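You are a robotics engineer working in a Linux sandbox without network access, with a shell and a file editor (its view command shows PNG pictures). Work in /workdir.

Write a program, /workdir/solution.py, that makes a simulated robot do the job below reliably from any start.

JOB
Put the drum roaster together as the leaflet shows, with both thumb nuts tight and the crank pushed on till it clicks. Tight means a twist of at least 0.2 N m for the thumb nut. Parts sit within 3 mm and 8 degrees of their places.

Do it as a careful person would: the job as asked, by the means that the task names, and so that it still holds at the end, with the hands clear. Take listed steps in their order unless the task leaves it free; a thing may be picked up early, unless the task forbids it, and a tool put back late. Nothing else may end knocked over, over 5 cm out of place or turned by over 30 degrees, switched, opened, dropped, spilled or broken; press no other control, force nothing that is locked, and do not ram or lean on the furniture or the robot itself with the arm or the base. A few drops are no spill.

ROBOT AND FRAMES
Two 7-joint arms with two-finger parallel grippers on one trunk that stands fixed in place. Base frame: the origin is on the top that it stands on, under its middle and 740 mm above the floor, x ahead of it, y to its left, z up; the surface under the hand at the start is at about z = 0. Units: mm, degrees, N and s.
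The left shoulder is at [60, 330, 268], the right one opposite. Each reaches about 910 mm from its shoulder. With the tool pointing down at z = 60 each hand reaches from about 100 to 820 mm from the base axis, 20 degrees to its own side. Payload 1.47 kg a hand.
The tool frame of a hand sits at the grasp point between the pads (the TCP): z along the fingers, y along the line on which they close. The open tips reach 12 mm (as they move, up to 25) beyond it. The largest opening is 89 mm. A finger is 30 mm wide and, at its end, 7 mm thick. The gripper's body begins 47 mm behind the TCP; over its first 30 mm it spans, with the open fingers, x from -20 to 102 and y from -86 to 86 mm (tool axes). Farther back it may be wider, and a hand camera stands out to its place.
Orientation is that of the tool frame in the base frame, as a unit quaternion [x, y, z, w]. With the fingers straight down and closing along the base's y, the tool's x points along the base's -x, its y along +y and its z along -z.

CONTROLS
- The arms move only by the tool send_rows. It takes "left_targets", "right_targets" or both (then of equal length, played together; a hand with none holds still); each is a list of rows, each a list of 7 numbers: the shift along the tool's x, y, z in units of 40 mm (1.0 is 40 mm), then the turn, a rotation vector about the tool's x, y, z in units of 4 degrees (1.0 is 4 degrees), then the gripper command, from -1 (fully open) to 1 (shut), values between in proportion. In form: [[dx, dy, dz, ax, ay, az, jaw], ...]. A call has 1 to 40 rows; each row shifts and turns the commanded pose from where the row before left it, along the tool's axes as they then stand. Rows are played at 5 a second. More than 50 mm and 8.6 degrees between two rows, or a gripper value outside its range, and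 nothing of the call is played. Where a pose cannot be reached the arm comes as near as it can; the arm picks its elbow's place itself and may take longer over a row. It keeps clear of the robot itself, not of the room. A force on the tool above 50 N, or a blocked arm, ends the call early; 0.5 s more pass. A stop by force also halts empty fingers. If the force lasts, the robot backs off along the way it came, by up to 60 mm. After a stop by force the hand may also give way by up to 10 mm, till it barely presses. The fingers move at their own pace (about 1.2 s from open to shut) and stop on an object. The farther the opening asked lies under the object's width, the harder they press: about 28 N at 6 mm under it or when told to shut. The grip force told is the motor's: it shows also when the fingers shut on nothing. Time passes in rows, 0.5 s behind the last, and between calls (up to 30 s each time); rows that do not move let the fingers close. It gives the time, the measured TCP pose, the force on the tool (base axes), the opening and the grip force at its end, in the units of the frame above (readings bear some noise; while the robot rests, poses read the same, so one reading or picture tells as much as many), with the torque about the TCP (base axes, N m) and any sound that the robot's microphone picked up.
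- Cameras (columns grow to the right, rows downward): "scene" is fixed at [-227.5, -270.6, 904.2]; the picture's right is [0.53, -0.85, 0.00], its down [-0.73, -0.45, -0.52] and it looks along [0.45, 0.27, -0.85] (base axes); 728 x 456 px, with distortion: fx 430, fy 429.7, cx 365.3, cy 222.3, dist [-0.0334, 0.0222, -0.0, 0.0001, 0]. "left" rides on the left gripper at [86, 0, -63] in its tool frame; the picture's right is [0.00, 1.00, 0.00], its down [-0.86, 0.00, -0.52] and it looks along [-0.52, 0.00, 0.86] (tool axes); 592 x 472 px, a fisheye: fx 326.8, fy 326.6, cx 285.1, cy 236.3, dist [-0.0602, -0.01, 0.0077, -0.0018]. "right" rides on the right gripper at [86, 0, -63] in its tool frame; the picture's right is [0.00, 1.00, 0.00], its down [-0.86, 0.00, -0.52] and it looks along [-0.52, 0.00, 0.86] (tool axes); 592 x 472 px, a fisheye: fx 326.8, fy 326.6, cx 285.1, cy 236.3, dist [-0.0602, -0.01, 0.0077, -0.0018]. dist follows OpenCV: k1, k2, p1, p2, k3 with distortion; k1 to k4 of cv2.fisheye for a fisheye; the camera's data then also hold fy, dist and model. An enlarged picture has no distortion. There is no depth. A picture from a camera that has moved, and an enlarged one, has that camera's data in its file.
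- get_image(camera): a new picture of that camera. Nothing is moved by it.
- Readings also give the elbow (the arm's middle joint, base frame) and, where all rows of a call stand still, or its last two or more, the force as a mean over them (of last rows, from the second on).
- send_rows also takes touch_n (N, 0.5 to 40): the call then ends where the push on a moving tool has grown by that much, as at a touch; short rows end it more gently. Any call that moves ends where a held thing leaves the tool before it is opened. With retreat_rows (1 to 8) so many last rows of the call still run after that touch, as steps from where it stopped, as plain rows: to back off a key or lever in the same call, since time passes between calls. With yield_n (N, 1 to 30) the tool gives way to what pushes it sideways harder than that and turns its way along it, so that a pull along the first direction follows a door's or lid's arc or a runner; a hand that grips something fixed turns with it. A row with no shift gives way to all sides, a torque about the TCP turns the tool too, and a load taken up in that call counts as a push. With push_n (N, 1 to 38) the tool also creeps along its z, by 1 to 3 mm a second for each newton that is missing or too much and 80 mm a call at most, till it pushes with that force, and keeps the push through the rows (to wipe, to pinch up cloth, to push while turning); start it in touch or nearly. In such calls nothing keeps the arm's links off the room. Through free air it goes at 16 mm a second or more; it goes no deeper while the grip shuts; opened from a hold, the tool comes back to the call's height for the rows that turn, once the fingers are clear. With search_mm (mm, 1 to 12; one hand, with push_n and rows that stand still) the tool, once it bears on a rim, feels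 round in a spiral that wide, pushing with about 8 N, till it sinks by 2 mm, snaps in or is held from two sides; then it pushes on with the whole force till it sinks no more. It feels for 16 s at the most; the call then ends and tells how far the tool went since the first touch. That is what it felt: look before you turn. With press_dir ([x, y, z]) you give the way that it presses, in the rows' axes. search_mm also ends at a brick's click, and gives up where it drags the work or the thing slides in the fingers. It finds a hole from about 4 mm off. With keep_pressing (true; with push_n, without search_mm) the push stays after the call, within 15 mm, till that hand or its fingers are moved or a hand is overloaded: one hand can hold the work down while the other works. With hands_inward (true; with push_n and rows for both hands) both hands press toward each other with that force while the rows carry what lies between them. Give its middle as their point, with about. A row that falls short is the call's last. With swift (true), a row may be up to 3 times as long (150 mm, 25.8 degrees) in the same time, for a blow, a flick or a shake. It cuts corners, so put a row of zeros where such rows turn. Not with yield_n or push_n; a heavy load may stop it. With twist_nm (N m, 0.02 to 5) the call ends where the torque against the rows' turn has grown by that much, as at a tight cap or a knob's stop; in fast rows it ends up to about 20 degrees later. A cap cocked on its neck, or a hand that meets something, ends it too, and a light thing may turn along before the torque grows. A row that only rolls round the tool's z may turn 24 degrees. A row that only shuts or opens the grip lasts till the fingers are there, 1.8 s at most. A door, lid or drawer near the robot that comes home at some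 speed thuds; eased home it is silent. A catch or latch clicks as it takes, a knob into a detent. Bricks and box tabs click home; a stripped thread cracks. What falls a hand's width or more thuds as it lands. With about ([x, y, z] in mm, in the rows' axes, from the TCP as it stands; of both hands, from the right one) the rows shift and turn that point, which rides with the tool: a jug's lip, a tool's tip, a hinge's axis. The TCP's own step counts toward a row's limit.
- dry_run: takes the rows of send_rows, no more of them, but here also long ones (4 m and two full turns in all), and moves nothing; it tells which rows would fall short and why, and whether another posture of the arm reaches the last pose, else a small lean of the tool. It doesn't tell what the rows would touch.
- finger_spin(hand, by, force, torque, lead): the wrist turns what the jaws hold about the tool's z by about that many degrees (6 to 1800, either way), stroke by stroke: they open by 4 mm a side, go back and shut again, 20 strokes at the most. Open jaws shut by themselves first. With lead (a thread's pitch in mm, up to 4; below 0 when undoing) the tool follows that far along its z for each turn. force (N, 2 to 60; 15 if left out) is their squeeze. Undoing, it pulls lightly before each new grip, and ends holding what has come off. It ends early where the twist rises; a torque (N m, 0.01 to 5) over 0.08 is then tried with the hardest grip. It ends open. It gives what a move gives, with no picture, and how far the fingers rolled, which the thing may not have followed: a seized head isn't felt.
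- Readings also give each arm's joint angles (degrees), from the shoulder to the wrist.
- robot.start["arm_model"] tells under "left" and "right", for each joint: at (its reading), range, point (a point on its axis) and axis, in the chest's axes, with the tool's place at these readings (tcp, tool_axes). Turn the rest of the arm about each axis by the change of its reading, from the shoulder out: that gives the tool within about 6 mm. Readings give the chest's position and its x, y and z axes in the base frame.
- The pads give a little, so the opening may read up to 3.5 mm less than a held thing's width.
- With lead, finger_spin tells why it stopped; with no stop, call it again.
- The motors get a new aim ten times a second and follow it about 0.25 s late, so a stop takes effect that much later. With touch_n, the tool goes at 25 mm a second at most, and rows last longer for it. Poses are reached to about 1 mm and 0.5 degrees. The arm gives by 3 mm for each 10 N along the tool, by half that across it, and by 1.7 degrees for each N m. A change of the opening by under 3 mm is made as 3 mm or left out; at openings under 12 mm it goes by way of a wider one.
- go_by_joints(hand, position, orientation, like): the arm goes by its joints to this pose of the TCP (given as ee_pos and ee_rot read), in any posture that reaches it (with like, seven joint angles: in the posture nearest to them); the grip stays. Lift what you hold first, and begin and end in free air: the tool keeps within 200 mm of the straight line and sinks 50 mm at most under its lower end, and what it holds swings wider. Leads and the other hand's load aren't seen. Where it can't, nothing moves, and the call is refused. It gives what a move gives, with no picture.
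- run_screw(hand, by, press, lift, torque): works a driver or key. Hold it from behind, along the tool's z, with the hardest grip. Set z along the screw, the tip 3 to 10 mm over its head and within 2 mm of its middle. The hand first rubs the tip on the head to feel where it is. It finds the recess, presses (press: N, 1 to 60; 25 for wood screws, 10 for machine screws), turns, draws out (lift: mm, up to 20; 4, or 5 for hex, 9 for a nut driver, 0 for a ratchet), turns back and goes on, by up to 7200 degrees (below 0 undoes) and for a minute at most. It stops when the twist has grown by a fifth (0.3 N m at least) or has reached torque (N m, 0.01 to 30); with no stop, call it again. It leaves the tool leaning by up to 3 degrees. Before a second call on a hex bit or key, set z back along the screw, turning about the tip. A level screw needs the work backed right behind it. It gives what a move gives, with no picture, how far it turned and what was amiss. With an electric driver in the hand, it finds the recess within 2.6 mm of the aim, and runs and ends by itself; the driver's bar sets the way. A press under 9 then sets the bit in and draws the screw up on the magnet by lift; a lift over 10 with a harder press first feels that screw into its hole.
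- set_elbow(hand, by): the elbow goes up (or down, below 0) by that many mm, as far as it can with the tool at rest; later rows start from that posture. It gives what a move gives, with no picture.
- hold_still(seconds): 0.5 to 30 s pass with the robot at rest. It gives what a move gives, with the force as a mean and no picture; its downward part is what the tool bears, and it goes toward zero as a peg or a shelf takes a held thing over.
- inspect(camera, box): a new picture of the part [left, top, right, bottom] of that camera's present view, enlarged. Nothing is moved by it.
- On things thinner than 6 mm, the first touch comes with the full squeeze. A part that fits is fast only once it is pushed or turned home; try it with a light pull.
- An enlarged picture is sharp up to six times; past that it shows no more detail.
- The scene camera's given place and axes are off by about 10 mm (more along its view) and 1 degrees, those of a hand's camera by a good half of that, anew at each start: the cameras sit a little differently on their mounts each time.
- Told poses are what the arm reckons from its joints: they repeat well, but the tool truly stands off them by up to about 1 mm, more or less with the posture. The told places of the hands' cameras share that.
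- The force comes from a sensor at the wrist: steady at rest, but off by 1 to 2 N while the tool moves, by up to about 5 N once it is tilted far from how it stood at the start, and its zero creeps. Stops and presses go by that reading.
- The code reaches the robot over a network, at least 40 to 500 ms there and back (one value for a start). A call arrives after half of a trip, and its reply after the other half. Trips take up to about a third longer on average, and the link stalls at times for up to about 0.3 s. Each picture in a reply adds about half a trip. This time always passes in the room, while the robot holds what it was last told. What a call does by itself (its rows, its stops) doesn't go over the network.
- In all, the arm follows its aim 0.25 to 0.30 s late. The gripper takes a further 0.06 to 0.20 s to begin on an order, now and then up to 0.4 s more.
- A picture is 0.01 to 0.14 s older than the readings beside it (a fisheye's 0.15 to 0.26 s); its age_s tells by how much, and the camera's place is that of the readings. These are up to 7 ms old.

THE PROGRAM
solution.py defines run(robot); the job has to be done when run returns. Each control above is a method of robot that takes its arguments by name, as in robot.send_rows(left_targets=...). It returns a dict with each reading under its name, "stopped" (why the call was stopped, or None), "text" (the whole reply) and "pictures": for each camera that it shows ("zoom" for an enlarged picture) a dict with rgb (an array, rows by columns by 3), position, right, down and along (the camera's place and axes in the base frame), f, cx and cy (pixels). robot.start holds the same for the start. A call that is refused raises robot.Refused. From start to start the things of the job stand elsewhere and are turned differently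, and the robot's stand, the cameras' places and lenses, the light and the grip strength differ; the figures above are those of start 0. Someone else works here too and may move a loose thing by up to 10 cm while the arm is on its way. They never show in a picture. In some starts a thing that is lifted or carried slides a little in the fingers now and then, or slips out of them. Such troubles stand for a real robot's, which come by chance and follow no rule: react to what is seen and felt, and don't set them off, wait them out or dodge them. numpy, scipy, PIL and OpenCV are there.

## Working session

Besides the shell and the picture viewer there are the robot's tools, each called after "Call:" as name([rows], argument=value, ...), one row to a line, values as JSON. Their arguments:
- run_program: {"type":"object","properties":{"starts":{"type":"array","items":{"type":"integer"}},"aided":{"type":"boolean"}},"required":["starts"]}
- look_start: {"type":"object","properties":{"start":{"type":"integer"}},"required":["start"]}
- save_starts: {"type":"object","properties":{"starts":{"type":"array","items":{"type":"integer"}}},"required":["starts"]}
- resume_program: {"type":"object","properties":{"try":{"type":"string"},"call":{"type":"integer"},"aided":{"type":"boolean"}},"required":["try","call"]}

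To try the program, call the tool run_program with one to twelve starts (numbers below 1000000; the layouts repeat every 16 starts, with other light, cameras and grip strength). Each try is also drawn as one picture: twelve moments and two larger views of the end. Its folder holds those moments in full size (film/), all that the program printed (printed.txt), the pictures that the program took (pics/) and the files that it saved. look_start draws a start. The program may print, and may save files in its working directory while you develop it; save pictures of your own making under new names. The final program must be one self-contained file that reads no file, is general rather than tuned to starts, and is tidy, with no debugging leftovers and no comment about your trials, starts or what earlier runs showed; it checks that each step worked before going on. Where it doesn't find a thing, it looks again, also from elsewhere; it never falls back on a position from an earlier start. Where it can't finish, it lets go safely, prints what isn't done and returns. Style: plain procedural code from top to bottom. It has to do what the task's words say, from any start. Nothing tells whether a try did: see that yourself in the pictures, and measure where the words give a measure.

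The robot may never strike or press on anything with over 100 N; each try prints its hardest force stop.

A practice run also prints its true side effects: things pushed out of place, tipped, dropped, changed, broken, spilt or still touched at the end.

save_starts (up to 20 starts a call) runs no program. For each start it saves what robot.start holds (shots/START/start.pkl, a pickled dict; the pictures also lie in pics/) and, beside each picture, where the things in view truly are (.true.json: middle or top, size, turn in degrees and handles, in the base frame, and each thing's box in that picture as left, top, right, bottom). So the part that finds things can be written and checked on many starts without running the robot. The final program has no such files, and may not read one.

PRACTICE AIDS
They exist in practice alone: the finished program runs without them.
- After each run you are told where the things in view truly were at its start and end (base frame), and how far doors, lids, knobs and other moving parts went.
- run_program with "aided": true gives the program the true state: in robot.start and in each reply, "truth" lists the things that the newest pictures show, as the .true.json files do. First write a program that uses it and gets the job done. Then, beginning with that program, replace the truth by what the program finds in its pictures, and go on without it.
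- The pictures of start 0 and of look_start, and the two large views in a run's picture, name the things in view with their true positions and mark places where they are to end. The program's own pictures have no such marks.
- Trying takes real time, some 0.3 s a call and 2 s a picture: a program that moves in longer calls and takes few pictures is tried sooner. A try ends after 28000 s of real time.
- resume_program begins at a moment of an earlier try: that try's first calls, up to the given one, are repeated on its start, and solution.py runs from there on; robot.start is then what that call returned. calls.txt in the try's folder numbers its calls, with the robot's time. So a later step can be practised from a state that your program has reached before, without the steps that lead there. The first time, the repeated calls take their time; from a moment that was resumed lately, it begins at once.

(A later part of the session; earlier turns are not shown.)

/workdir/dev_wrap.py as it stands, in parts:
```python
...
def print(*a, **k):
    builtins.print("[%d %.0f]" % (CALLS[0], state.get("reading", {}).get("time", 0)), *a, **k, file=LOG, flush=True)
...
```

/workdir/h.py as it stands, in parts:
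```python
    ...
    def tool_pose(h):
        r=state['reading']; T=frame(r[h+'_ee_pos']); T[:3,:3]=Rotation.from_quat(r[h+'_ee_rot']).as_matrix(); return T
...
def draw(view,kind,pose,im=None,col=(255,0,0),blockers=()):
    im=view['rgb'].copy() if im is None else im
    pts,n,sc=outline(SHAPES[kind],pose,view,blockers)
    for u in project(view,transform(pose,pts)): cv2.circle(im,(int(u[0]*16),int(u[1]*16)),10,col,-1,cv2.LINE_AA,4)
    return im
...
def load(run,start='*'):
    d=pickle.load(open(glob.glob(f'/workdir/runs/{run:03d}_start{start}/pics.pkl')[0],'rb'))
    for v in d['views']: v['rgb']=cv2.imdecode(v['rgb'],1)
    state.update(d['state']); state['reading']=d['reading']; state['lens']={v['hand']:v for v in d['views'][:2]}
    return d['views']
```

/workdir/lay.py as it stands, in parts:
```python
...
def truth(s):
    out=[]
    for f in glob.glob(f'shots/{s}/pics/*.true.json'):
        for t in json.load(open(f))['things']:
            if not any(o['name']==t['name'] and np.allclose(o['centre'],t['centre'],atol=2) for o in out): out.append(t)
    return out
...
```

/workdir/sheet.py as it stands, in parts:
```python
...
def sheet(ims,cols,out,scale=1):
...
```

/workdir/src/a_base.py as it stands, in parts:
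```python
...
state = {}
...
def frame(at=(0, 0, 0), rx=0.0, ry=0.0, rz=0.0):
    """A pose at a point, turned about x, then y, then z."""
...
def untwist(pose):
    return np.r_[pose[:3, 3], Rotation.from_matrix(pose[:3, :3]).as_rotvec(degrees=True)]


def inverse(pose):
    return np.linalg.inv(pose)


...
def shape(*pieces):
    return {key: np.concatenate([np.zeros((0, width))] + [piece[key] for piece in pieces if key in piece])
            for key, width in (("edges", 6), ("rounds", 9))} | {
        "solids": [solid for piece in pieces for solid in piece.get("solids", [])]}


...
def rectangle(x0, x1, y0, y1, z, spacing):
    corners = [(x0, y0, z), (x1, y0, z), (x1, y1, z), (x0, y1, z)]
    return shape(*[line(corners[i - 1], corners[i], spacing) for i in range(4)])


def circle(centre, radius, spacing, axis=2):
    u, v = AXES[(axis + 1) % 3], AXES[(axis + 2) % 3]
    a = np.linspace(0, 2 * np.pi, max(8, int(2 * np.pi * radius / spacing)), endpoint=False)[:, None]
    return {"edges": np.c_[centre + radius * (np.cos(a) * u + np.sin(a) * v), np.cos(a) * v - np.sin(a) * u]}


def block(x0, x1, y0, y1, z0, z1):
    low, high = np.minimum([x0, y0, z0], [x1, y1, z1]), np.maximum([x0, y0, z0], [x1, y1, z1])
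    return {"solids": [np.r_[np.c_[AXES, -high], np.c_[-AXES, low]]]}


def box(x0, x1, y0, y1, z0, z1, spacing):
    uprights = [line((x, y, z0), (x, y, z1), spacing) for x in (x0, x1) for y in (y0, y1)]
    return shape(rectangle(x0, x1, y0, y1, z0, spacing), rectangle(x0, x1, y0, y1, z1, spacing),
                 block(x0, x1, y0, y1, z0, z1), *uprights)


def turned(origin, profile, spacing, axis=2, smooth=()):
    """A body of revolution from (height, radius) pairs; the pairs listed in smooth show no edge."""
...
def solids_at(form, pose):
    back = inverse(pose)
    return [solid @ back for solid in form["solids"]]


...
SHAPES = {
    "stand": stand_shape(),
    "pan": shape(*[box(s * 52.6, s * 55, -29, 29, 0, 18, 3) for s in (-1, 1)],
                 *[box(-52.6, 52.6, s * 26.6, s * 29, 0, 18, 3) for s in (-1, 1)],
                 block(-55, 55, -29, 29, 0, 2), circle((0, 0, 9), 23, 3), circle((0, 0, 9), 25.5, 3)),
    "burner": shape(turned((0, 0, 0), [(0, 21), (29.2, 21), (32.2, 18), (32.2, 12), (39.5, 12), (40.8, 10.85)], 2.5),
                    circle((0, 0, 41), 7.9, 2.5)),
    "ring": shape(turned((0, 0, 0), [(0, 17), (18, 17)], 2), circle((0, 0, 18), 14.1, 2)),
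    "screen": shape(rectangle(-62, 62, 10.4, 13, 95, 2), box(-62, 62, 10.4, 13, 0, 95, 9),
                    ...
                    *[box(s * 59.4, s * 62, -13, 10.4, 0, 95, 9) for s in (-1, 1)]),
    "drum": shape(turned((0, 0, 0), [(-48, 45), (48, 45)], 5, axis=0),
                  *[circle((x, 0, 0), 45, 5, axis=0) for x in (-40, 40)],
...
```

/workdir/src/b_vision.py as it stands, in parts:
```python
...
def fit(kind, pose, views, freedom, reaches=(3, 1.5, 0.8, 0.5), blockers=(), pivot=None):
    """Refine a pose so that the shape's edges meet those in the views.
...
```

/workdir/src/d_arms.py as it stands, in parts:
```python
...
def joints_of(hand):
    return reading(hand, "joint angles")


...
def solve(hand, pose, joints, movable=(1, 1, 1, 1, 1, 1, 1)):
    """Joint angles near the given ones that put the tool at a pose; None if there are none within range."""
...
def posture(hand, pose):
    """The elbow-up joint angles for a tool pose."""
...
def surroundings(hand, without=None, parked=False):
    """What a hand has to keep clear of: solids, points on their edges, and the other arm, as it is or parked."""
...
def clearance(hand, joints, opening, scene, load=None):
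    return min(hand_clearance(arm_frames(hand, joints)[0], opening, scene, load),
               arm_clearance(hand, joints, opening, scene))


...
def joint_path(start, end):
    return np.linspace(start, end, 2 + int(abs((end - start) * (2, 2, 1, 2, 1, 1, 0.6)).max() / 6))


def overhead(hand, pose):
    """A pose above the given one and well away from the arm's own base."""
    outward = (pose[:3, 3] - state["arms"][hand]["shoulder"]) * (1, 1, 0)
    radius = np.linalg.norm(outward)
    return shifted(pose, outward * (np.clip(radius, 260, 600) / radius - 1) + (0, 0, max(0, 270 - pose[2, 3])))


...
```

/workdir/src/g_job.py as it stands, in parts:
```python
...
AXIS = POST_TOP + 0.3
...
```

```bash
cd /workdir; grep -v '  \. ' runs/008_start8/log.txt | tail -60 | cut -c1-200
```

```text
[64 68]     nut [327.7 175.9  -0.3  -0.    0.    0. ] 1.49 0.47
[64 68]     ring [105.3 -97.1  -0.4  -0.    0.    0. ] 1.0 0.44
[64 68] pan right 51 4 False
[72 108]   sight pan [-1.26  0.81  0.6   0.07  0.01  0.55] 0.64
[78 116]   sight pan [-0.06 -0.33  0.43  0.19  0.   -0.03] 0.64
[87 128]   grip pan [ 0.26 -0.38  0.22 -0.01 -0.28  0.24] 0.66
[91 134]   grip pan [ 0.3   0.23  0.04 -0.05  0.16 -0.13] 0.66
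[91 134]   stand [ 0.47 -0.48 -1.11 -0.03  0.04 -0.42] 0.61
[96 140]   grip pan [ 0.36 -0.36  0.33  0.11 -0.11  0.39] 0.64
[96 140]   stand [ 0.18  0.1  -0.27 -0.01  0.   -0.06] 0.65
[100 146]   seated [-0.35  0.82 -0.83]
[103 151]   inspect pan [-0.53  0.8  -1.81 -0.06 -0.12  0.34] 0.76
[103 151] burner right 42 14 False
[108 157]   sight burner [ 0.92 -0.37  0.33  0.08 -0.   -0.  ] 0.81
[113 163]   sight burner [-0.1   0.3   0.17  0.05 -0.03 -0.  ] 0.79
[120 173]   grip burner [ 0.15 -0.23 -0.12 -0.05 -0.19  0.  ] 0.78
[128 182]   grip burner [-0.06 -0.13 -0.18  0.03  0.1  -0.  ] 0.82
[128 182]   stand [-0.34 -0.2   0.25 -0.02 -0.   -0.11] 0.72
[131 186]   grip burner [ 0.04  0.12  0.08 -0.03  0.   -0.  ] 0.8
[131 186]   stand [ 0.29  0.07  0.03  0.   -0.   -0.04] 0.82
[134 191]   seated [-0.11  0.52  0.92]
[137 195]   inspect burner [ 0.22 -0.3   0.61  0.14  0.02 -0.  ] 0.83
[137 195] ring right 34 7 False
[141 203]   sight ring [ 0.11 -1.46  0.34 -0.01  0.   -0.  ] 0.41
[147 211]   sight ring [ 0.53 -1.08  1.89  0.17  0.02 -0.  ] 0.63
[155 222]   grip ring [ 0.1  -0.07  0.41 -0.2  -0.51 -0.  ] 0.89
[161 232]   grip ring [ 0.61 -0.19 -0.03  0.03 -0.    0.01] 0.93
[161 232]   stand [-0.19 -0.01 -0.06  0.02 -0.02  0.01] 0.73
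[163 234]   grip ring [ 0.08  0.06 -0.09  0.04  0.09  0.  ] 0.96
[163 234]   stand [ 0.04  0.12  0.18  0.    0.   -0.03] 0.83
[165 238]   seated [-0.59 -0.25  3.12]
[168 242]   inspect ring [-0.34 -0.4   5.58  0.3  -0.13 -0.  ] 0.88
[168 242] screen left 2.6 14 False
[174 252]   sight screen [ 3.13  0.37  0.25 -0.1   0.04 -0.08] 0.86
[180 260]   sight screen [-0.04  0.08  0.03 -0.05  0.07  0.04] 0.79
[189 272]   grip screen [-0.25 -0.1   0.07  0.   -0.05 -0.17] 0.78
[192 275]   grip screen [ 0.02  0.04  0.09  0.11 -0.12 -0.08] 0.77
[192 275]   stand [ 0.6   0.79  0.27 -0.03  0.05  0.39] 0.64
[196 279]   grip screen [ 0.17  0.06 -0.27 -0.01  0.13 -0.19] 0.78
[196 279]   stand [-0.05 -0.07  0.52 -0.04  0.01  0.15] 0.69
[198 284]   seated [ 0.32  0.42 -1.49]
[201 287]   inspect screen [-0.27  0.38 -2.02  0.22  0.27  0.11] 0.89
[201 287] drum left 22 13 False
[206 293]   sight drum [-0.41  0.48 -0.03 -0.    0.05  0.45] 0.44
[212 301]   sight drum [ 0.51  0.33 -0.23  0.   -0.01  0.01] 0.5
[220 312]   grip drum [-2.43 -0.26 -0.31 -0.    0.58 -0.23] 0.67
[220 312] Traceback (most recent call last):
  File "solution.py", line 1325, in run
    _run(Spy(robot))
    ~~~~^^^^^^^^^^^^
  File "solution.py", line 1287, in run
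    fit_part(*step)
    ~~~~~~~~^^^^^^^
  File "solution.py", line 1276, in fit_part
    travel(plan["hand"], seat_tool(plan, seat, (0, 0, height)), load_of(plan), plan["thing"])
    ~~~~~~^^^^^^^^^^^^^^^^^^^^^^^^^^^^^^^^^^^^^^^^^^^^^^^^^^^^^^^^^^^^^^^^^^^^^^^^^^^^^^^^^^^
  File "solution.py", line 870, in travel
    raise Trouble(f"no free way for the {hand} hand")
<run_path>.Trouble: no free way for the left hand
```

View /workdir/start0/pics/000_scene.png

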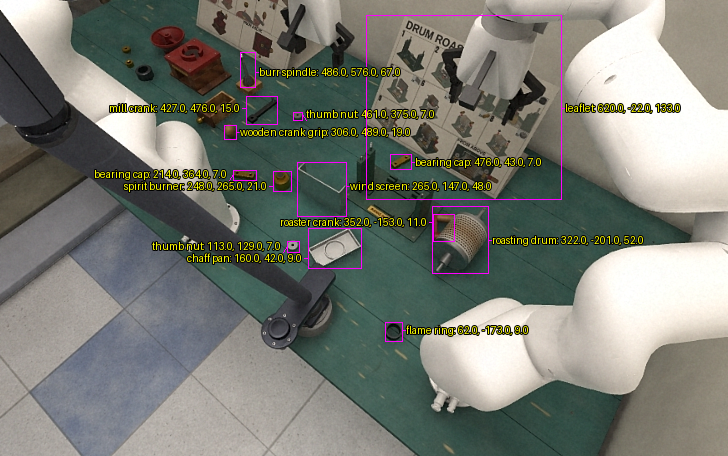

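```bash
cd /workdir && ls runs/008_start8 runs/008_start8/film; ls runs; cat lay.py t8.py sheet.py; ls v | tail -30
```

```text
runs/008_start8:
calls.txt
film
film.png
log.txt
pics
pics.pkl
printed.txt
solution.py

runs/008_start8/film:
00_0s.png
01_16s.png
02_34s.png
03_54s.png
04_100s.png
05_118s.png
06_139s.png
07_166s.png
08_195s.png
09_231s.png
10_274s.png
11_312s.png
002_start0
003_start0
004_start12
005_start12
006_start0
007_start1
007_start10
007_start14
007_start4
007_start7
008_start11
008_start8
import json,glob,numpy as np,cv2
def truth(s):
    out=[]
    for f in glob.glob(f'shots/{s}/pics/*.true.json'):
        for t in json.load(open(f))['things']:
            if not any(o['name']==t['name'] and np.allclose(o['centre'],t['centre'],atol=2) for o in out): out.append(t)
    return out
if __name__=='__main__':
    from sheet import sheet
    ims=[]
    for s in range(16):
        im=np.full((400,640,3),255,np.uint8); P=lambda x,y:(int(320-y*.5),int(350-x*.5))
        for y in (-330,330): cv2.circle(im,P(60,y),32,(150,150,150),-1); cv2.circle(im,P(60,y),100,(200,200,200),1)
        cv2.circle(im,P(0,0),22,(0,0,0),-1)
        T=truth(s)
        for t in T:
            sz=t['size']; w,h=sz[:2]; yaw=t['yaw']
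            if t['name']=='roasting drum': w,h=217,90; yaw=yaw
            if t['name']=='roaster crank': w,h=76,59
            c=np.cos(np.radians(yaw));sn=np.sin(np.radians(yaw))
            pts=np.array([P(t['centre'][0]+c*a-sn*b,t['centre'][1]+sn*a+c*b) for a,b in ((w/2,h/2),(w/2,-h/2),(-w/2,-h/2),(-w/2,h/2))])
            cv2.polylines(im,[pts],True,(200,0,0)); cv2.putText(im,t['name'].split()[-1][:6],P(*t['centre'][:2]),0,.35,(0,0,200))
        cv2.putText(im,str(s),(5,20),0,.7,(0,0,0)); ims.append(im)
        print(s,len(T),sorted(set(t['name'] for t in T)) if s==0 else '', [ (t['name'],t['centre'],t['yaw']) for t in T if 'stand' in t['name']])
    sheet(ims[:8],2,'v/a.png'); sheet(ims[8:],2,'v/b.png')
exec(open('h.py').read())
STANDS={0:(349.5,-3.2,-96.1),1:(350,-168.7,-94.9),2:(357,-101,-86),3:(322,-67,-94.4),4:(314.4,-121,-97),5:(326,-14,-90),6:(365,-72,-86.8),7:(351.7,-175.7,-96.9),8:(327,8,-93.6),9:(327,-78,-95.3),10:(340,-35,-91.3),11:(372,-89,-83.8),12:(370.3,-48.7,-90.6),13:(345,20,-94.7),14:(318.8,134.1,-86.2),15:(323,37,-85.1)}
SE=[('pan',frame()),('burner',frame((0,0,2))),('ring',frame((0,0,34))),('screen',frame((0,43.3,0))),('drum',frame((0,0,119))),('cap',frame((-85,0,118.5),rz=180)),('cap',frame((85,0,118.5))),('nut',frame((-85,18,132.5))),('nut',frame((85,18,132.5))),('crank',frame((101.5,0,119)))]
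def world(s):
    st=pickle.load(open(f'shots/{s}/start.pkl','rb')); note(st)
    x,y,a=STANDS[s]; S=frame((x,y,6),rz=a)
    state.update(arms={h:arm_model(st,h) for h in HANDS},failed=[],clutter=np.zeros((0,3)),stand={'kind':'stand','pose':S},walls=[np.array([p])@inverse(S) for p in ((-1,0,0,625),(0,-1,0,380))])
    T=[state['stand']]
    for t in truth(s):
        k=t['name'].split()[-1]; c=t['centre']
        if 'mill' in t['name'] or k not in TEMPLATES: continue
        P=frame((c[0],c[1],0),rz=t['yaw'])
        if k=='leaflet': P=P@frame((0,-96.5,0))
        if k=='drum': P=P@frame((0,-8.7,52),rz=90); T.append({'kind':'drum rest','pose':raised(P,-52)})
        if k=='crank': P=P@frame(rz=-90)@frame((-29.5,-27,11))
        T.append({'kind':k,'pose':P})
    state['things']=T
def open_places(thing):
    places=level_grid(kit_area(),3,24).reshape(-1,3); places=places[places[:,0]>60]
    size = np.linalg.norm(np.ptp(SHAPES[thing["kind"]]["edges"][:, :2], axis=0)) / 2
    solids = [solid for o in state["things"] if o is not thing for solid in solids_of(o)]+TRUNK['solids']+state['walls']
    places = places[np.minimum(distances(solids, places), distances(solids, places + (0, 0, 50))) > size + 25]
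    return sorted(places, key=lambda place: np.linalg.norm(place - thing["pose"][:3, 3]))
if __name__=='__main__':
  for s in map(int,sys.argv[1:]):
    world(s); out=[]
    for k,se in SE:
        seat=state['stand']['pose']@se; t0=time.time()
        th=[t for t in state['things'] if t['kind']==k and not t.get('seated')]
        try:
            p=choose_plan(th,seat); t=p['thing']; lean=round(angle_between(inverse(p['grip'])[:3,2],-AXES[2]))
            out.append(f"{k} {p['hand'][0]} {p['merit']:.0f}"+(f" [MOVE lean {lean} w{p['width']} {t['pose'][:2,3].round()}->{p['place'][:2,3].round()} {time.time()-t0:.0f}s]" if 'place' in p else ''))
        except Trouble as e: out.append(f'{k} FAIL'); t=th[0]
        t.update(pose=seat,seated=True)
    print(s,', '.join(out),flush=True)
import sys,pickle,numpy as np
from PIL import Image
def sheet(ims,cols,out,scale=1):
    ims=[Image.fromarray(i) if isinstance(i,np.ndarray) else i for i in ims]
    w=max(i.width for i in ims);h=max(i.height for i in ims)
    rows=(len(ims)+cols-1)//cols
    S=Image.new('RGB',(w*cols,h*rows))
    for k,i in enumerate(ims): S.paste(i,((k%cols)*w,(k//cols)*h))
    if scale!=1: S=S.resize((int(S.width*scale),int(S.height*scale)),Image.LANCZOS)
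    S.save(out)
a.png
b.png
o1.txt
o2.txt
scene0.png
scene1.png
scene2.png
scene3.png
x.pkl
```

```bash
cd /workdir && cat > /tmp/a.py <<'E'
exec(open('h.py').read())
V=load(8,8)
print([(v['call'],v['hand'],v.get('model')) for v in V])
ims=[v['rgb'] for v in V if v['call'] in (103,137,141,147,155,163,168,201,220)]
sheet(ims,3,'v/a.png',0.7)
E
python /tmp/a.py; cat runs/008_start8/printed.txt | tail -30
```

```text
[(0, 'right', 'fisheye'), (0, 'left', 'fisheye'), (6, 'right', 'fisheye'), (7, 'right', None), (10, 'right', 'fisheye'), (11, 'right', None), (14, 'right', 'fisheye'), (15, 'right', None), (18, 'right', 'fisheye'), (19, 'right', None), (22, 'right', 'fisheye'), (23, 'right', None), (26, 'right', 'fisheye'), (29, 'right', 'fisheye'), (32, 'right', 'fisheye'), (38, 'left', 'fisheye'), (39, 'left', None), (42, 'left', 'fisheye'), (43, 'left', None), (46, 'left', 'fisheye'), (47, 'left', None), (50, 'left', 'fisheye'), (51, 'left', None), (54, 'left', 'fisheye'), (55, 'left', None), (58, 'left', 'fisheye'), (61, 'left', 'fisheye'), (64, 'left', 'fisheye'), (72, 'right', None), (78, 'right', None), (87, 'right', None), (91, 'right', None), (96, 'right', None), (103, 'right', None), (108, 'right', None), (113, 'right', None), (120, 'right', None), (128, 'right', None), (131, 'right', None), (137, 'right', None), (141, 'right', None), (147, 'right', None), (155, 'right', None), (161, 'right', None), (163, 'right', None), (168, 'right', None), (174, 'left', None), (180, 'left', None), (189, 'left', None), (192, 'left', None), (196, 'left', None), (201, 'left', None), (206, 'left', None), (212, 'left', None), (220, 'left', None)]
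Traceback (most recent call last):
  File "solution.py", line 1325, in run
    _run(Spy(robot))
    ~~~~^^^^^^^^^^^^
  File "solution.py", line 1287, in run
    fit_part(*step)
    ~~~~~~~~^^^^^^^
  File "solution.py", line 1276, in fit_part
    travel(plan["hand"], seat_tool(plan, seat, (0, 0, height)), load_of(plan), plan["thing"])
    ~~~~~~^^^^^^^^^^^^^^^^^^^^^^^^^^^^^^^^^^^^^^^^^^^^^^^^^^^^^^^^^^^^^^^^^^^^^^^^^^^^^^^^^^^
  File "solution.py", line 870, in travel
    raise Trouble(f"no free way for the {hand} hand")
<run_path>.Trouble: no free way for the left hand
```

View /workdir/v/a.png

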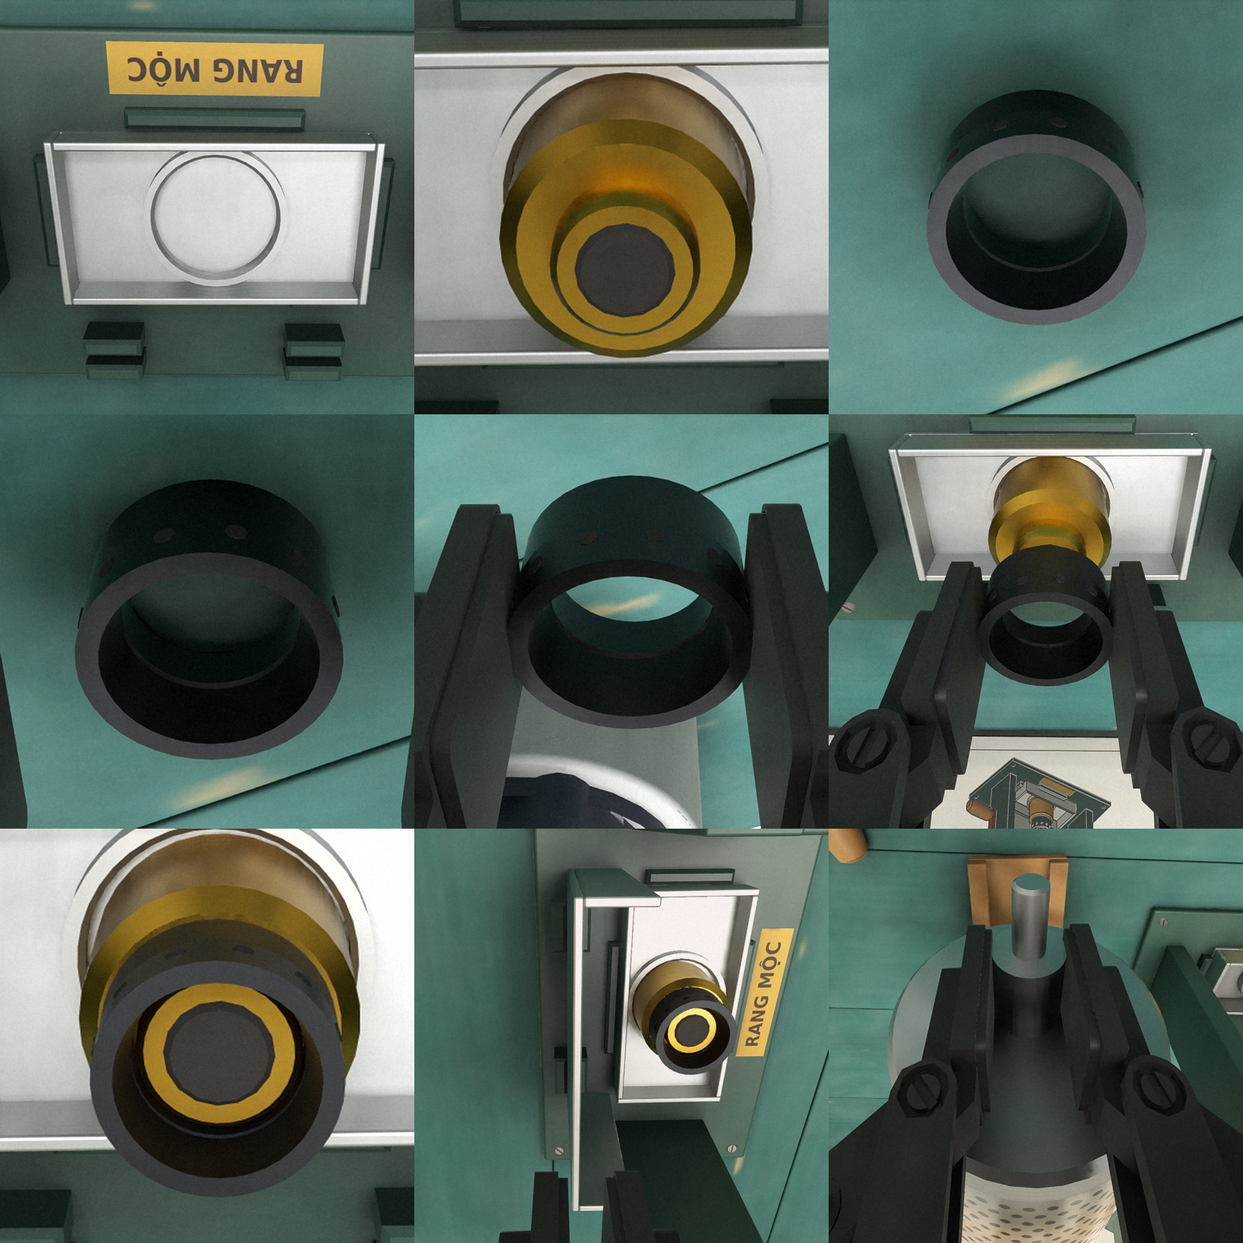

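```bash
cd /workdir && python -c "
from lay import truth
for s in (0,8):
  for t in truth(s): print({k:v for k,v in t.items() if k!='box'})
" | cut -c1-260; grep -n 'w 3[0-9]\.\|w 4[0-9]\.' runs/008_start8/log.txt | sed -n '1,60p' | awk '{print $1,$2,$(NF)}' | tr '\n' ';'; cat start0/pics/000_scene.json | head -30
```

```text
{'name': 'chaff pan', 'centre': [160.0, 42.0, 9.0], 'size': [110.0, 58.0, 18.0], 'yaw': 153.0, 'tilt': 0, 'foot_top_z': [0.0, 18.0]}
{'name': 'spirit burner', 'centre': [248.0, 265.0, 21.0], 'size': [42.0, 42.0, 42.0], 'yaw': 89.0, 'tilt': 0, 'foot_top_z': [0.0, 42.0]}
{'name': 'flame ring', 'centre': [62.0, -173.0, 9.0], 'size': [34.0, 34.0, 18.0], 'yaw': 135.0, 'tilt': 0, 'foot_top_z': [0.0, 18.0]}
{'name': 'wind screen', 'centre': [265.0, 147.0, 48.0], 'size': [124.0, 26.0, 95.0], 'yaw': 87.0, 'tilt': 0, 'foot_top_z': [0.0, 95.0]}
{'name': 'roasting drum', 'centre': [322.0, -201.0, 52.0], 'size': [90.0, 90.0, 217.0], 'yaw': -96.0, 'tilt': 90, 'foot_top_z': [7.0, 97.0]}
{'name': 'bearing cap', 'centre': [476.0, 43.0, 7.0], 'size': [16.0, 54.0, 14.0], 'yaw': 68.0, 'tilt': 0, 'foot_top_z': [0.0, 14.0]}
{'name': 'bearing cap', 'centre': [214.0, 364.0, 7.0], 'size': [16.0, 54.0, 14.0], 'yaw': 22.0, 'tilt': 0, 'foot_top_z': [0.0, 14.0]}
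{'name': 'thumb nut', 'centre': [461.0, 375.0, 7.0], 'size': [24.0, 24.0, 14.0], 'yaw': -46.0, 'tilt': 0, 'foot_top_z': [0.0, 14.0]}
{'name': 'thumb nut', 'centre': [113.0, 129.0, 7.0], 'size': [24.0, 24.0, 14.0], 'yaw': 17.0, 'tilt': 0, 'foot_top_z': [0.0, 14.0]}
{'name': 'roaster crank', 'centre': [352.0, -153.0, 11.0], 'size': [76.0, 22.0, 59.0], 'yaw': 27.0, 'tilt': 91, 'foot_top_z': [-1.0, 23.0]}
{'name': 'drum rest', 'centre': [313.0, -200.0, 6.0], 'size': [64.0, 80.0, 12.0], 'yaw': -96.0, 'tilt': 0, 'foot_top_z': [0.0, 12.0]}
{'name': 'mill crank', 'centre': [427.0, 476.0, 15.0], 'size': [106.0, 22.0, 29.0], 'yaw': -6.0, 'tilt': 0, 'foot_top_z': [0.0, 29.0]}
{'name': 'wooden crank grip', 'centre': [306.0, 489.0, 19.0], 'size': [30.0, 30.0, 38.0], 'yaw': -96.0, 'tilt': 0, 'foot_top_z': [0.0, 38.0]}
{'name': 'leaflet', 'centre': [620.0, -22.0, 133.0], 'size': [420.0, 193.0, 265.0], 'yaw': -96.0, 'tilt': 0, 'foot_top_z': [0.0, 265.0]}
{'name': 'burr spindle', 'centre': [486.0, 576.0, 67.0], 'size': [36.0, 36.0, 118.0], 'yaw': -96.0, 'tilt': 0, 'foot_top_z': [8.0, 126.0]}
{'name': 'chaff pan', 'centre': [163.0, 174.0, 9.0], 'size': [110.0, 58.0, 18.0], 'yaw': 1.0, 'tilt': 0, 'foot_top_z': [0.0, 18.0]}
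{'name': 'spirit burner', 'centre': [459.0, -10.0, 21.0], 'size': [42.0, 42.0, 42.0], 'yaw': 58.0, 'tilt': 0, 'foot_top_z': [0.0, 42.0]}
{'name': 'flame ring', 'centre': [106.0, -97.0, 9.0], 'size': [34.0, 34.0, 18.0], 'yaw': 78.0, 'tilt': 0, 'foot_top_z': [0.0, 18.0]}
{'name': 'wind screen', 'centre': [423.0, 266.0, 48.0], 'size': [124.0, 26.0, 95.0], 'yaw': -101.0, 'tilt': 0, 'foot_top_z': [0.0, 95.0]}
{'name': 'roasting drum', 'centre': [269.0, -193.0, 52.0], 'size': [90.0, 90.0, 217.0], 'yaw': -91.0, 'tilt': 90, 'foot_top_z': [7.0, 97.0]}
{'name': 'bearing cap', 'centre': [141.0, 88.0, 7.0], 'size': [16.0, 54.0, 14.0], 'yaw': 180.0, 'tilt': 0, 'foot_top_z': [0.0, 14.0]}
{'name': 'bearing cap', 'centre': [202.0, 254.0, 7.0], 'size': [16.0, 54.0, 14.0], 'yaw': -84.0, 'tilt': 0, 'foot_top_z': [0.0, 14.0]}
{'name': 'thumb nut', 'centre': [328.0, 173.0, 7.0], 'size': [24.0, 24.0, 14.0], 'yaw': -128.0, 'tilt': 0, 'foot_top_z': [0.0, 14.0]}
{'name': 'thumb nut', 'centre': [350.0, 218.0, 7.0], 'size': [24.0, 24.0, 14.0], 'yaw': 162.0, 'tilt': 0, 'foot_top_z': [0.0, 14.0]}
{'name': 'roaster crank', 'centre': [193.0, -326.0, 11.0], 'size': [76.0, 22.0, 59.0], 'yaw': 106.0, 'tilt': 87, 'foot_top_z': [-3.0, 25.0]}
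{'name': 'leaflet', 'centre': [600.0, -43.0, 133.0], 'size': [420.0, 193.0, 265.0], 'yaw': -95.0, 'tilt': 0, 'foot_top_z': [0.0, 265.0]}
{'name': 'drum rest', 'centre': [260.0, -193.0, 6.0], 'size': [64.0, 80.0, 12.0], 'yaw': -91.0, 'tilt': 0, 'foot_top_z': [0.0, 12.0]}
86:[84 123] 49.2;87:[85 125] 49.2;88:[86 126] 49.2;90:[88 128] -125];91:[89 132] -125];92:[90 133] 49.2;95:[92 134] 49.2;96:[93 137] 49.2;97:[94 138] 49.2;98:[95 139] 49.2;101:[97 140] 49.2;102:[98 142] 49.2;103:[99 143] 49.2;104:[100 144] got;123:[117 168] 42.0;124:[118 170] 42.0;125:[119 171] 42.0;127:[121 173] -111];128:[122 175] -125];129:[123 176] 42.0;130:[124 177] 42.0;131:[125 178] 42.0;132:[126 180] 42.0;133:[127 181] 42.0;136:[129 182] 42.0;137:[130 185] 42.0;140:[132 186] 42.0;141:[133 188] 42.0;142:[134 189] got;144:[135 191] 46.8;145:[136 192] 46.8;148:[138 195] 46.8;149:[139 197] 109];150:[140 202] 46.8;152:[142 203] 46.8;153:[143 206] 46.8;154:[144 207] 46.8;155:[145 209] 46.8;156:[146 210] 46.8;158:[148 211] 46.8;159:[149 213] 46.8;160:[150 214] 46.8;161:[151 215] 46.8;162:[152 217] 34.8;163:[153 218] 34.8;164:[154 220] 34.8;166:[156 222] -125];167:[157 227] 34.8;168:[158 228] 34.8;169:[159 229] 34.8;170:[160 231] 34.8;173:[162 232] 34.8;176:[164 234] 34.8;177:[165 236] got;179:[166 238] 39.2;180:[167 239] 39.2;183:[169 242] 0];184:[170 245] 39.2;220:[202 287] 34.0;221:[203 289] -50];{"position": [-227.5, -270.6, 904.2], "right": [0.5253, -0.8509, 0.0], "down": [-0.7253, -0.4477, -0.523], "along": [0.445, 0.2747, -0.8523], "f": 430.0, "cx": 365.3, "cy": 222.3, "fy": 429.7, "dist": [-0.0334, 0.0222, -0.0, 0.0001, 0], "model": "radial", "age_s": 0.082}
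```

```bash
cd /workdir && cat > /tmp/a.py <<'E'
exec(open('h.py').read())
V=load(8,8); C={v['call']:v for v in V}
S=state['stand']['pose']
for ro,ri,h in [(17,14.1,18),(17.2,14.3,18),(17.4,14.4,18),(17.5,14.5,18),(17.6,14.6,18),(17.7,14.7,18)]:
    SHAPES['ring']=shape(turned((0,0,0),[(0,ro),(h,ro)],2),circle((0,0,h),ri,2))
    out=[]
    for c,P in ((141,frame((106,-98.5,0))),(147,frame((106,-98.5,0))),(168,S@frame((0,0,36)))):
        p,s=fit('ring',P,[C[c]],(3,3,5,.1,.1,.01),reaches=(3,2,1.5,.8,.5,.4))
        out.append((untwist(inverse(P)@p)[:3].round(2),round(s,2)))
    print(ro,ri,h,out)
ims=[]
S,s=fit('stand',S,[C[103]],(2,2,2,.1,.1,.5),blockers=solids_at(SHAPES['pan'],S)); print(untwist(S),s)
im=draw(C[103],'stand',S); p,s=fit('pan',S,[C[103]],(2,2,.01,.1,.1,1)); print(untwist(inverse(S)@p),s); ims.append(draw(C[103],'pan',p,im,(0,0,255)))
S=state['stand']['pose']
S,s=fit('stand',S,[C[201]],(2,2,2,.1,.1,.5),blockers=solids_at(SHAPES['pan'],S)+solids_at(SHAPES['screen'],S@frame((0,43.3,0)))); print(untwist(S),s)
im=draw(C[201],'stand',S); p,s=fit('screen',S@frame((0,43.3,0)),[C[201]],(2,2,.01,.1,.1,1)); print(untwist(inverse(S)@p),s); ims.append(draw(C[201],'screen',p,im,(0,0,255)))
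sheet(ims,2,'v/a.png',1.5)
E
python /tmp/a.py
```

```text
17 14.1 18 [(array([ 1.86, -0.08,  3.72]), 0.82), (array([2.26, 0.44, 2.52]), 0.76), (array([-1.  , -1.38,  3.31]), 0.85)]
17.2 14.3 18 [(array([1.11, 0.39, 2.17]), 0.82), (array([1.53, 0.9 , 1.5 ]), 0.78), (array([-0.95, -0.47,  1.19]), 0.85)]
17.4 14.4 18 [(array([0.48, 0.79, 0.87]), 0.87), (array([0.91, 1.31, 0.64]), 0.83), (array([-0.91,  0.32, -0.61]), 0.91)]
17.5 14.5 18 [(array([0.11, 1.02, 0.09]), 0.86), (array([0.55, 1.54, 0.13]), 0.83), (array([-0.88,  0.77, -1.66]), 0.89)]
17.6 14.6 18 [(array([-0.26,  1.26, -0.68]), 0.84), (array([ 0.19,  1.77, -0.38]), 0.82), (array([-0.86,  1.21, -2.7 ]), 0.87)]
17.7 14.7 18 [(array([-0.63,  1.48, -1.43]), 0.83), (array([-0.16,  2.  , -0.88]), 0.8), (array([-0.84,  1.66, -3.74]), 0.85)]
[332.1   10.58   6.41  -0.02   0.16 -94.18] 0.7876705527807147
[-0.34  0.42 -0.   -0.01  0.01  0.56] 0.4461834854102428
[332.53   9.98   7.19   0.05   0.24 -93.64] 0.7539539560514263
[ 0.29 43.64 -0.   -0.01 -0.01  0.06] 0.8188481846153376
```

View /workdir/v/a.png

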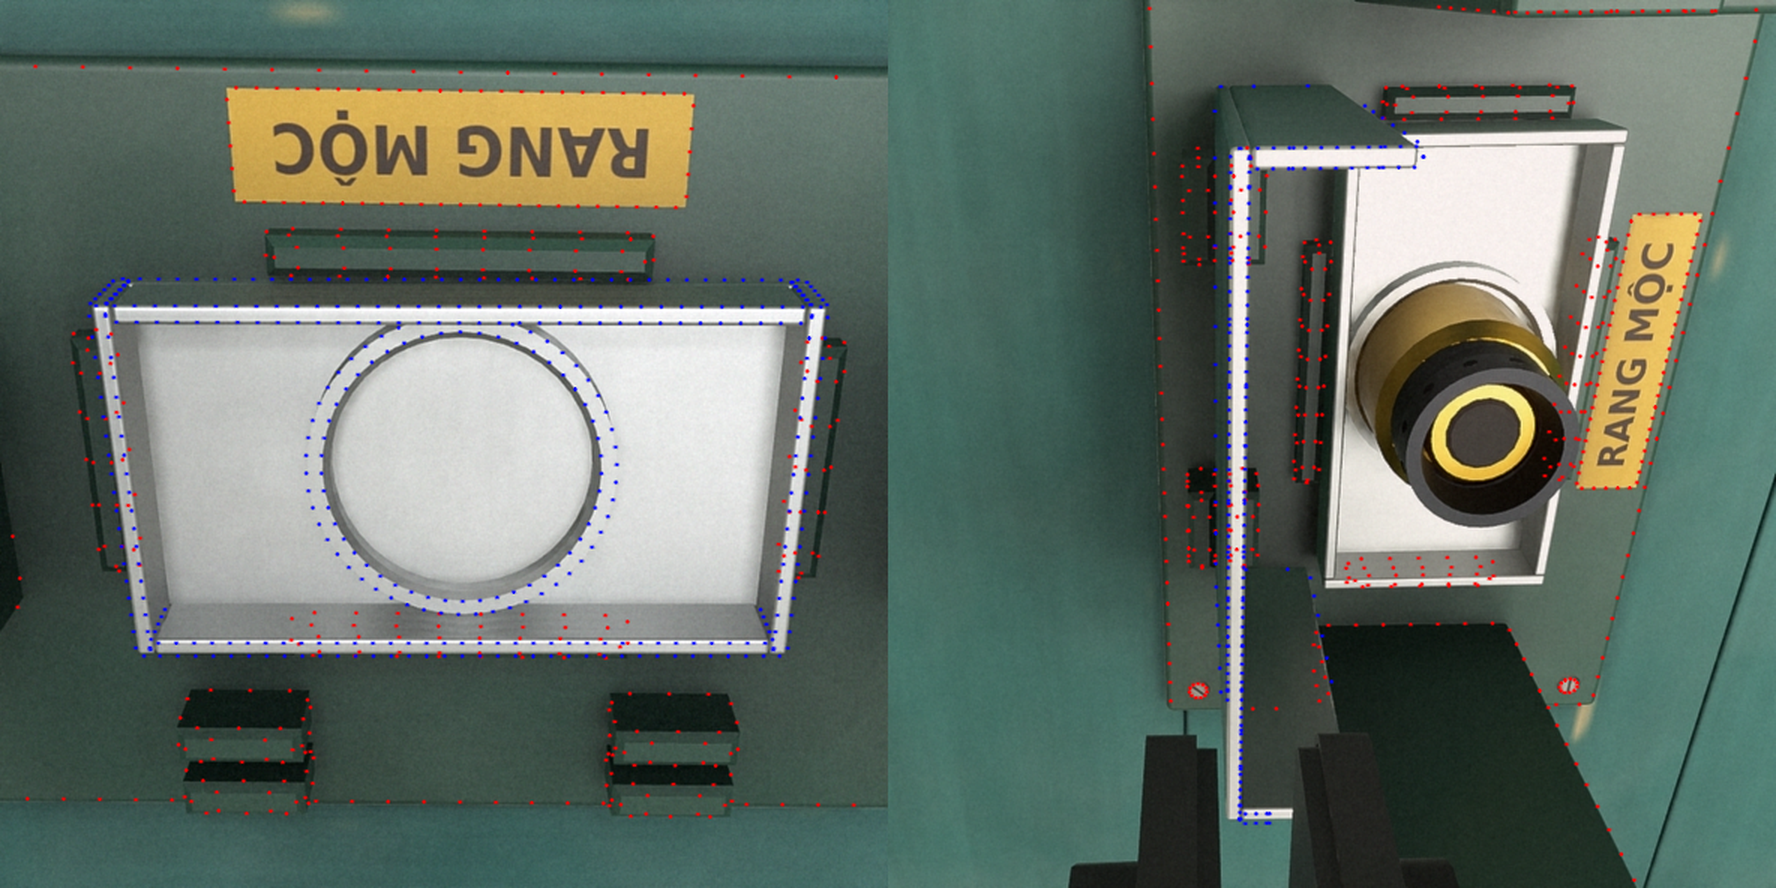

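```bash
cd /workdir && cat > /tmp/a.py <<'E'
exec(open('h.py').read())
V=load(8,8); C={v['call']:v for v in V}
S=state['stand']['pose']
S,s=fit('stand',S,[C[103]],(2,2,2,.1,.1,.5),blockers=solids_at(SHAPES['pan'],S))
def pan(xo,xi,yo,yi,top,ri,ro,rt,fl):
    return shape(*[box(s * xi, s * xo, -yo, yo, 0, top, 3) for s in (-1, 1)],
                 *[box(-xi, xi, s * yi, s * yo, 0, top, 3) for s in (-1, 1)],
                 block(-xo, xo, -yo, yo, 0, fl), circle((0, 0, rt), ri, 3), circle((0, 0, rt), ro, 3))
P0=frame((163,174,0),rz=181)
def score(p):
    SHAPES['pan']=pan(*p); o=[]
    for c,P in ((72,P0),(78,P0),(103,S)):
        q,s=fit('pan',P,[C[c]],(3,3,.15,.1,.1,2),reaches=(3,1.5,.8,.5)); o.append(s)
    return sum(o),o
p=np.array([54.6,52.4,28.7,26.5,17.7,22.5,25,9,3]); b=score(p); print(b)
for st in (0.3,0.15):
  for i in range(8):
    for d in (st,-st):
        while True:
            q=p.copy(); q[i]+=d; s=score(q)
            if s[0]>b[0]: p,b=q,s
            else: break
  print(p,b)
SHAPES['pan']=pan(*p)
for c,P in ((72,P0),(78,P0),(103,S)):
    q,s=fit('pan',P,[C[c]],(3,3,3,1,1,2),reaches=(3,1.5,.8,.5)); print(untwist(inverse(P)@q),s)
E
time python /tmp/a.py
```

```text
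(1.5954094271438817, [0.5184121887818207, 0.4578906075223237, 0.6191066308397374])
[54.6 52.4 28.7 27.1 17.4 22.5 25.   9.   3. ] (1.6838490327467444, [0.5242718845236946, 0.590605172839503, 0.5689719753835467])
[54.75 52.4  28.7  26.95 17.4  22.65 25.    9.    3.  ] (1.7751806374738788, [0.5775647651941264, 0.5678045183514353, 0.6298113539283171])
[0.07 0.36 0.66 0.32 0.09 0.04] 0.6042659620247021
[-0.08 -0.02  0.85  0.36 -0.14  0.05] 0.5716168341373896
[-0.39  0.83 -0.53  0.3  -0.18  0.44] 0.6486763658751658
real	0m3.195s
user	0m3.259s
sys	0m0.116s
```

```bash
cd /workdir && python - <<'E'
import re
p='src/a_base.py'; s=open(p).read()
a=s.index('    "pan": shape('); b=s.index('    "burner"')
s=s[:a]+'''    "pan": shape(*[box(s * 52.4, s * 54.7, -28.7, 28.7, 0, 17.6, 3) for s in (-1, 1)],
                 *[box(-52.4, 52.4, s * 26.6, s * 28.7, 0, 17.6, 3) for s in (-1, 1)],
                 block(-54.7, 54.7, -28.7, 28.7, 0, 3), circle((0, 0, 9), 22.5, 3), circle((0, 0, 9), 25, 3)),
'''+s[b:]
a=s.index('    "ring": shape('); b=s.index('    "drum": shape')
s=s[:a]+'''    "ring": shape(turned((0, 0, 0), [(0, 17.4), (18, 17.4)], 2), circle((0, 0, 18), 14.45, 2)),
    "screen": shape(rectangle(-61.6, 61.6, 10.4, 13, 94.7, 2), box(-61.6, 61.6, 10.4, 13, 0, 94.7, 9),
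                    *[rectangle(s * 59.3, s * 61.6, -12.6, 10.4, 94.7, 2) for s in (-1, 1)],
                    *[box(s * 59.3, s * 61.6, -12.6, 10.4, 0, 94.7, 9) for s in (-1, 1)]),
'''+s[b:]
open(p,'w').write(s)
E
cat > /tmp/a.py <<'E'
exec(open('h.py').read())
V=load(8,8); state['failed']=[]
for t in state['things']: print(t['kind'],untwist(t['pose']))
drum=[t for t in state['things'] if t['kind']=='drum'][0]
h='left'; grip=inverse(tool_pose(h))@drum['pose']; ld=('drum',grip)
goal=state['stand']['pose']@frame((0,0,AXIS+90))@inverse(grip)
print(untwist(tool_pose(h)),joints_of(h),untwist(goal),posture(h,goal), joints_of('right'))
sc=surroundings(h,drum)
for q in (joints_of(h),posture(h,goal)): print(clearance(h,q,22,sc,ld))
rise=solve(h,overhead(h,tool_pose(h)),joints_of(h)); fall=solve(h,overhead(h,goal),posture(h,goal)); print(rise,fall)
print([round(clearance(h,q,22,sc,ld)) for q in joint_path(joints_of(h),rise)])
print([round(clearance(h,q,22,sc,ld)) for q in joint_path(rise,fall)])
print(state['arms']['left'])
E
time python /tmp/a.py; grep -n -B12 'refused' runs/008_start11/log.txt | cut -c1-220 | head -40
```

```text
stand [332.83  10.02   7.45  -0.02   0.15 -93.68]
leaflet [506.58 -32.95   0.    -0.    -0.   -95.  ]
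drum [ 261.96 -191.83  121.7    -0.11    0.24   -0.8 ]
drum rest [ 259.63 -193.16   -0.06    0.      0.06   -1.46]
screen [376.04   7.24   7.37  -0.02   0.15 -93.68]
pan [332.16  10.42   6.25   0.     0.07 -94.05]
burner [332.03  10.47   8.53  -0.02   0.08 -94.2 ]
crank [ 170.96 -359.32   11.23   -0.69   -1.08   15.13]
cap [139.86  88.01  -0.17   0.     0.03   0.12]
cap [201.21 255.57  -0.27  -0.02  -0.01  97.09]
nut [350.22 221.35  -0.39  -0.01  -0.01  -0.  ]
nut [327.71 175.91  -0.3   -0.     0.     0.  ]
ring [332.16  10.6   40.85  -0.01   0.05 -94.22]
[ 195.7  -190.6   140.2     1.62  179.65   -0.18] [  74.9   18.1    0.6  108.8   -0.6   53.  -105.1] [337.76  75.85 234.56 131.35 122.68  -0.69] [ 42.22 -18.33   0.   134.52   0.51  63.58 128.08] [-12.8 -17.5  -1.6 106.7  -0.7  90.7   0.7]
26.604215939585657
33.998713680124936
[  74.91   11.71    0.7    95.57   -0.47   72.52 -105.3 ] [ 42.22 -19.63  -0.   129.77   0.49  69.63 128.13]
[27, 18, 18, 16, 20, 24]
[24, 24, 31, 41, 57, 60, 62, 66, 65, 64, 65, 65, 65, 65, 65, 65, 66, 66, 67, 68, 70, 63, 58, 55, 53]
{'at': array([  51.99,  -36.03,  -17.8 ,  119.87,  -10.64,   94.87, -143.33]), 'range': array([[-175.,  175.],
       [-116.,  118.],
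       [-175.,  175.],
       [  -3.,  181.],
       [-175.,  175.],
       [ -95.,  178.],
       [-175.,  175.]]), 'point': array([[ 60. , 330. ,   0. ],
       [ 60. , 330. ,   0. ],
       [-46.1, 465.8, 237. ],
       [ -8.6, 443.8, 266.4],
       [268.8, 255.5, 370.8],
       [268.8, 255.5, 370.8],
       [330. , 210.7, 273.6]]), 'axis': array([[ 0.  ,  0.  , -1.  ],
       [ 0.79,  0.62,  0.  ],
       [ 0.36, -0.46, -0.81],
       [ 0.6 ,  0.78, -0.18],
       [-0.8 ,  0.59, -0.08],
       [ 0.6 ,  0.8 ,  0.  ],
       [-0.  , -0.  ,  1.  ]]), 'slides': array([0., 0., 0., 0., 0., 0., 0.]), 'tcp': array([330.1, 211.4, 123.8]), 'tool_axes': array([[-1., -0., -0.],
       [-0.,  1.,  0.],
       [ 0.,  0., -1.]]), 'tool': array([[ -1. ,  -0. ,   0. , 330.1],
       [ -0. ,   1. ,   0. , 211.4],
       [ -0. ,   0. ,  -1. , 123.8],
       [  0. ,   0. ,   0. ,   1. ]]), 'chest': array([[  1. ,   0. ,   0. ,   0.2],
       [  0. ,   1. ,   0. ,  -0.1],
       [  0. ,   0. ,   1. , 268. ],
       [  0. ,   0. ,   0. ,   1. ]]), 'shoulder': array([ 60.2, 329.9, 268. ])}
212-[195 340]    . send r 3  [373.4, -85.8, 82.7] F [-0.1, 0.3, -0.8] T [-0.04, -0.03, 0.02] w 34.8     
213-[196 342]    . send r 3  [372.7, -85.0, 82.0] F [-0.3, 0.0, -0.8] T [0.0, -0.06, 0.02] w 34.8     
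214-[197 344]    . send r 3  [373.6, -85.7, 81.7] F [-0.2, 0.1, -0.9] T [-0.01, -0.04, 0.03] w 34.8     
215-[198 345]    . send r 3  [372.5, -85.5, 81.9] F [-0.1, 0.2, -0.8] T [-0.02, -0.04, 0.02] w 34.8     
216-[199 346]    . send r 10 {'touch_n': 5} [372.9, -85.4, 71.9] F [-0.2, 0.2, -0.1] T [0.0, -0.05, 0.02] w 34.8   stopped in row 8 (right hand): the force on the tool changed by as much as was asked; the commanded pose 
217-[199 349]   seated [-0.17 -0.05  2.94]
218-[200 349]    . send r 3  [372.9, -85.5, 71.9] F [-0.2, 0.1, -0.1] T [-0.01, -0.04, 0.03] w 38.9     
219-[201 350]    . send r 10  [373.2, -85.0, 186.7] F [-0.1, 0.3, -0.3] T [-0.04, -0.03, 0.01] w 39.2     
220-[202 353]   inspect ring [-0.34 -0.09  5.31  0.27 -0.01 -0.  ] 0.83
221-[202 353] screen right 2.6 13 False
222-[203 353]    . send r 3  [373.1, -85.1, 186.5] F [-0.2, 0.2, -0.3] T [-0.03, -0.04, 0.02] w 15.1     
223-[204 356]    . go_b r 0  [372.9, -85.1, 270.4] F [-0.1, 0.2, -0.1] T [-0.01, -0.04, 0.02] w 14.9 [  37  -15    1  126    0   70 -149] [  37  -15    1  126    0   70 -149]   
224:[204 357]   ! go_by_joints refused it found no way there; nothing moved
--
227-    reply = note(state["robot"].go_by_joints(
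228-                 ~~~~~~~~~~~~~~~~~~~~~~~~~~~^
229-        hand=hand, position=pose[:3, 3].tolist(), like=joints.tolist(),
230-        ^^^^^^^^^^^^^^^^^^^^^^^^^^^^^^^^^^^^^^^^^^^^^^^^^^^^^^^^^^^^^^^
231-        orientation=Rotation.from_matrix(pose[:3, :3]).as_quat().tolist()))
232-        ^^^^^^^^^^^^^^^^^^^^^^^^^^^^^^^^^^^^^^^^^^^^^^^^^^^^^^^^^^^^^^^^^^
233-  File "solution.py", line 1304, in call
234-    r = getattr(self.r, name)(**k)
237-           ~~~~~~~~~~~~^^
--
246-    _run(Spy(robot))
247-    ~~~~^^^^^^^^^^^^
248-  File "solution.py", line 1287, in run
249-    fit_part(*step)
250-    ~~~~~~~~^^^^^^^
251-  File "solution.py", line 1272, in fit_part
252-    pick_up(plan)
253-    ~~~~~~~^^^^^^
254-  File "solution.py", line 1163, in pick_up
255-    travel(hand, tool(HOVER))
256-    ~~~~~~^^^^^^^^^^^^^^^^^^^
257-  File "solution.py", line 878, in travel
real	0m1.018s
user	0m1.333s
sys	0m0.116s
```

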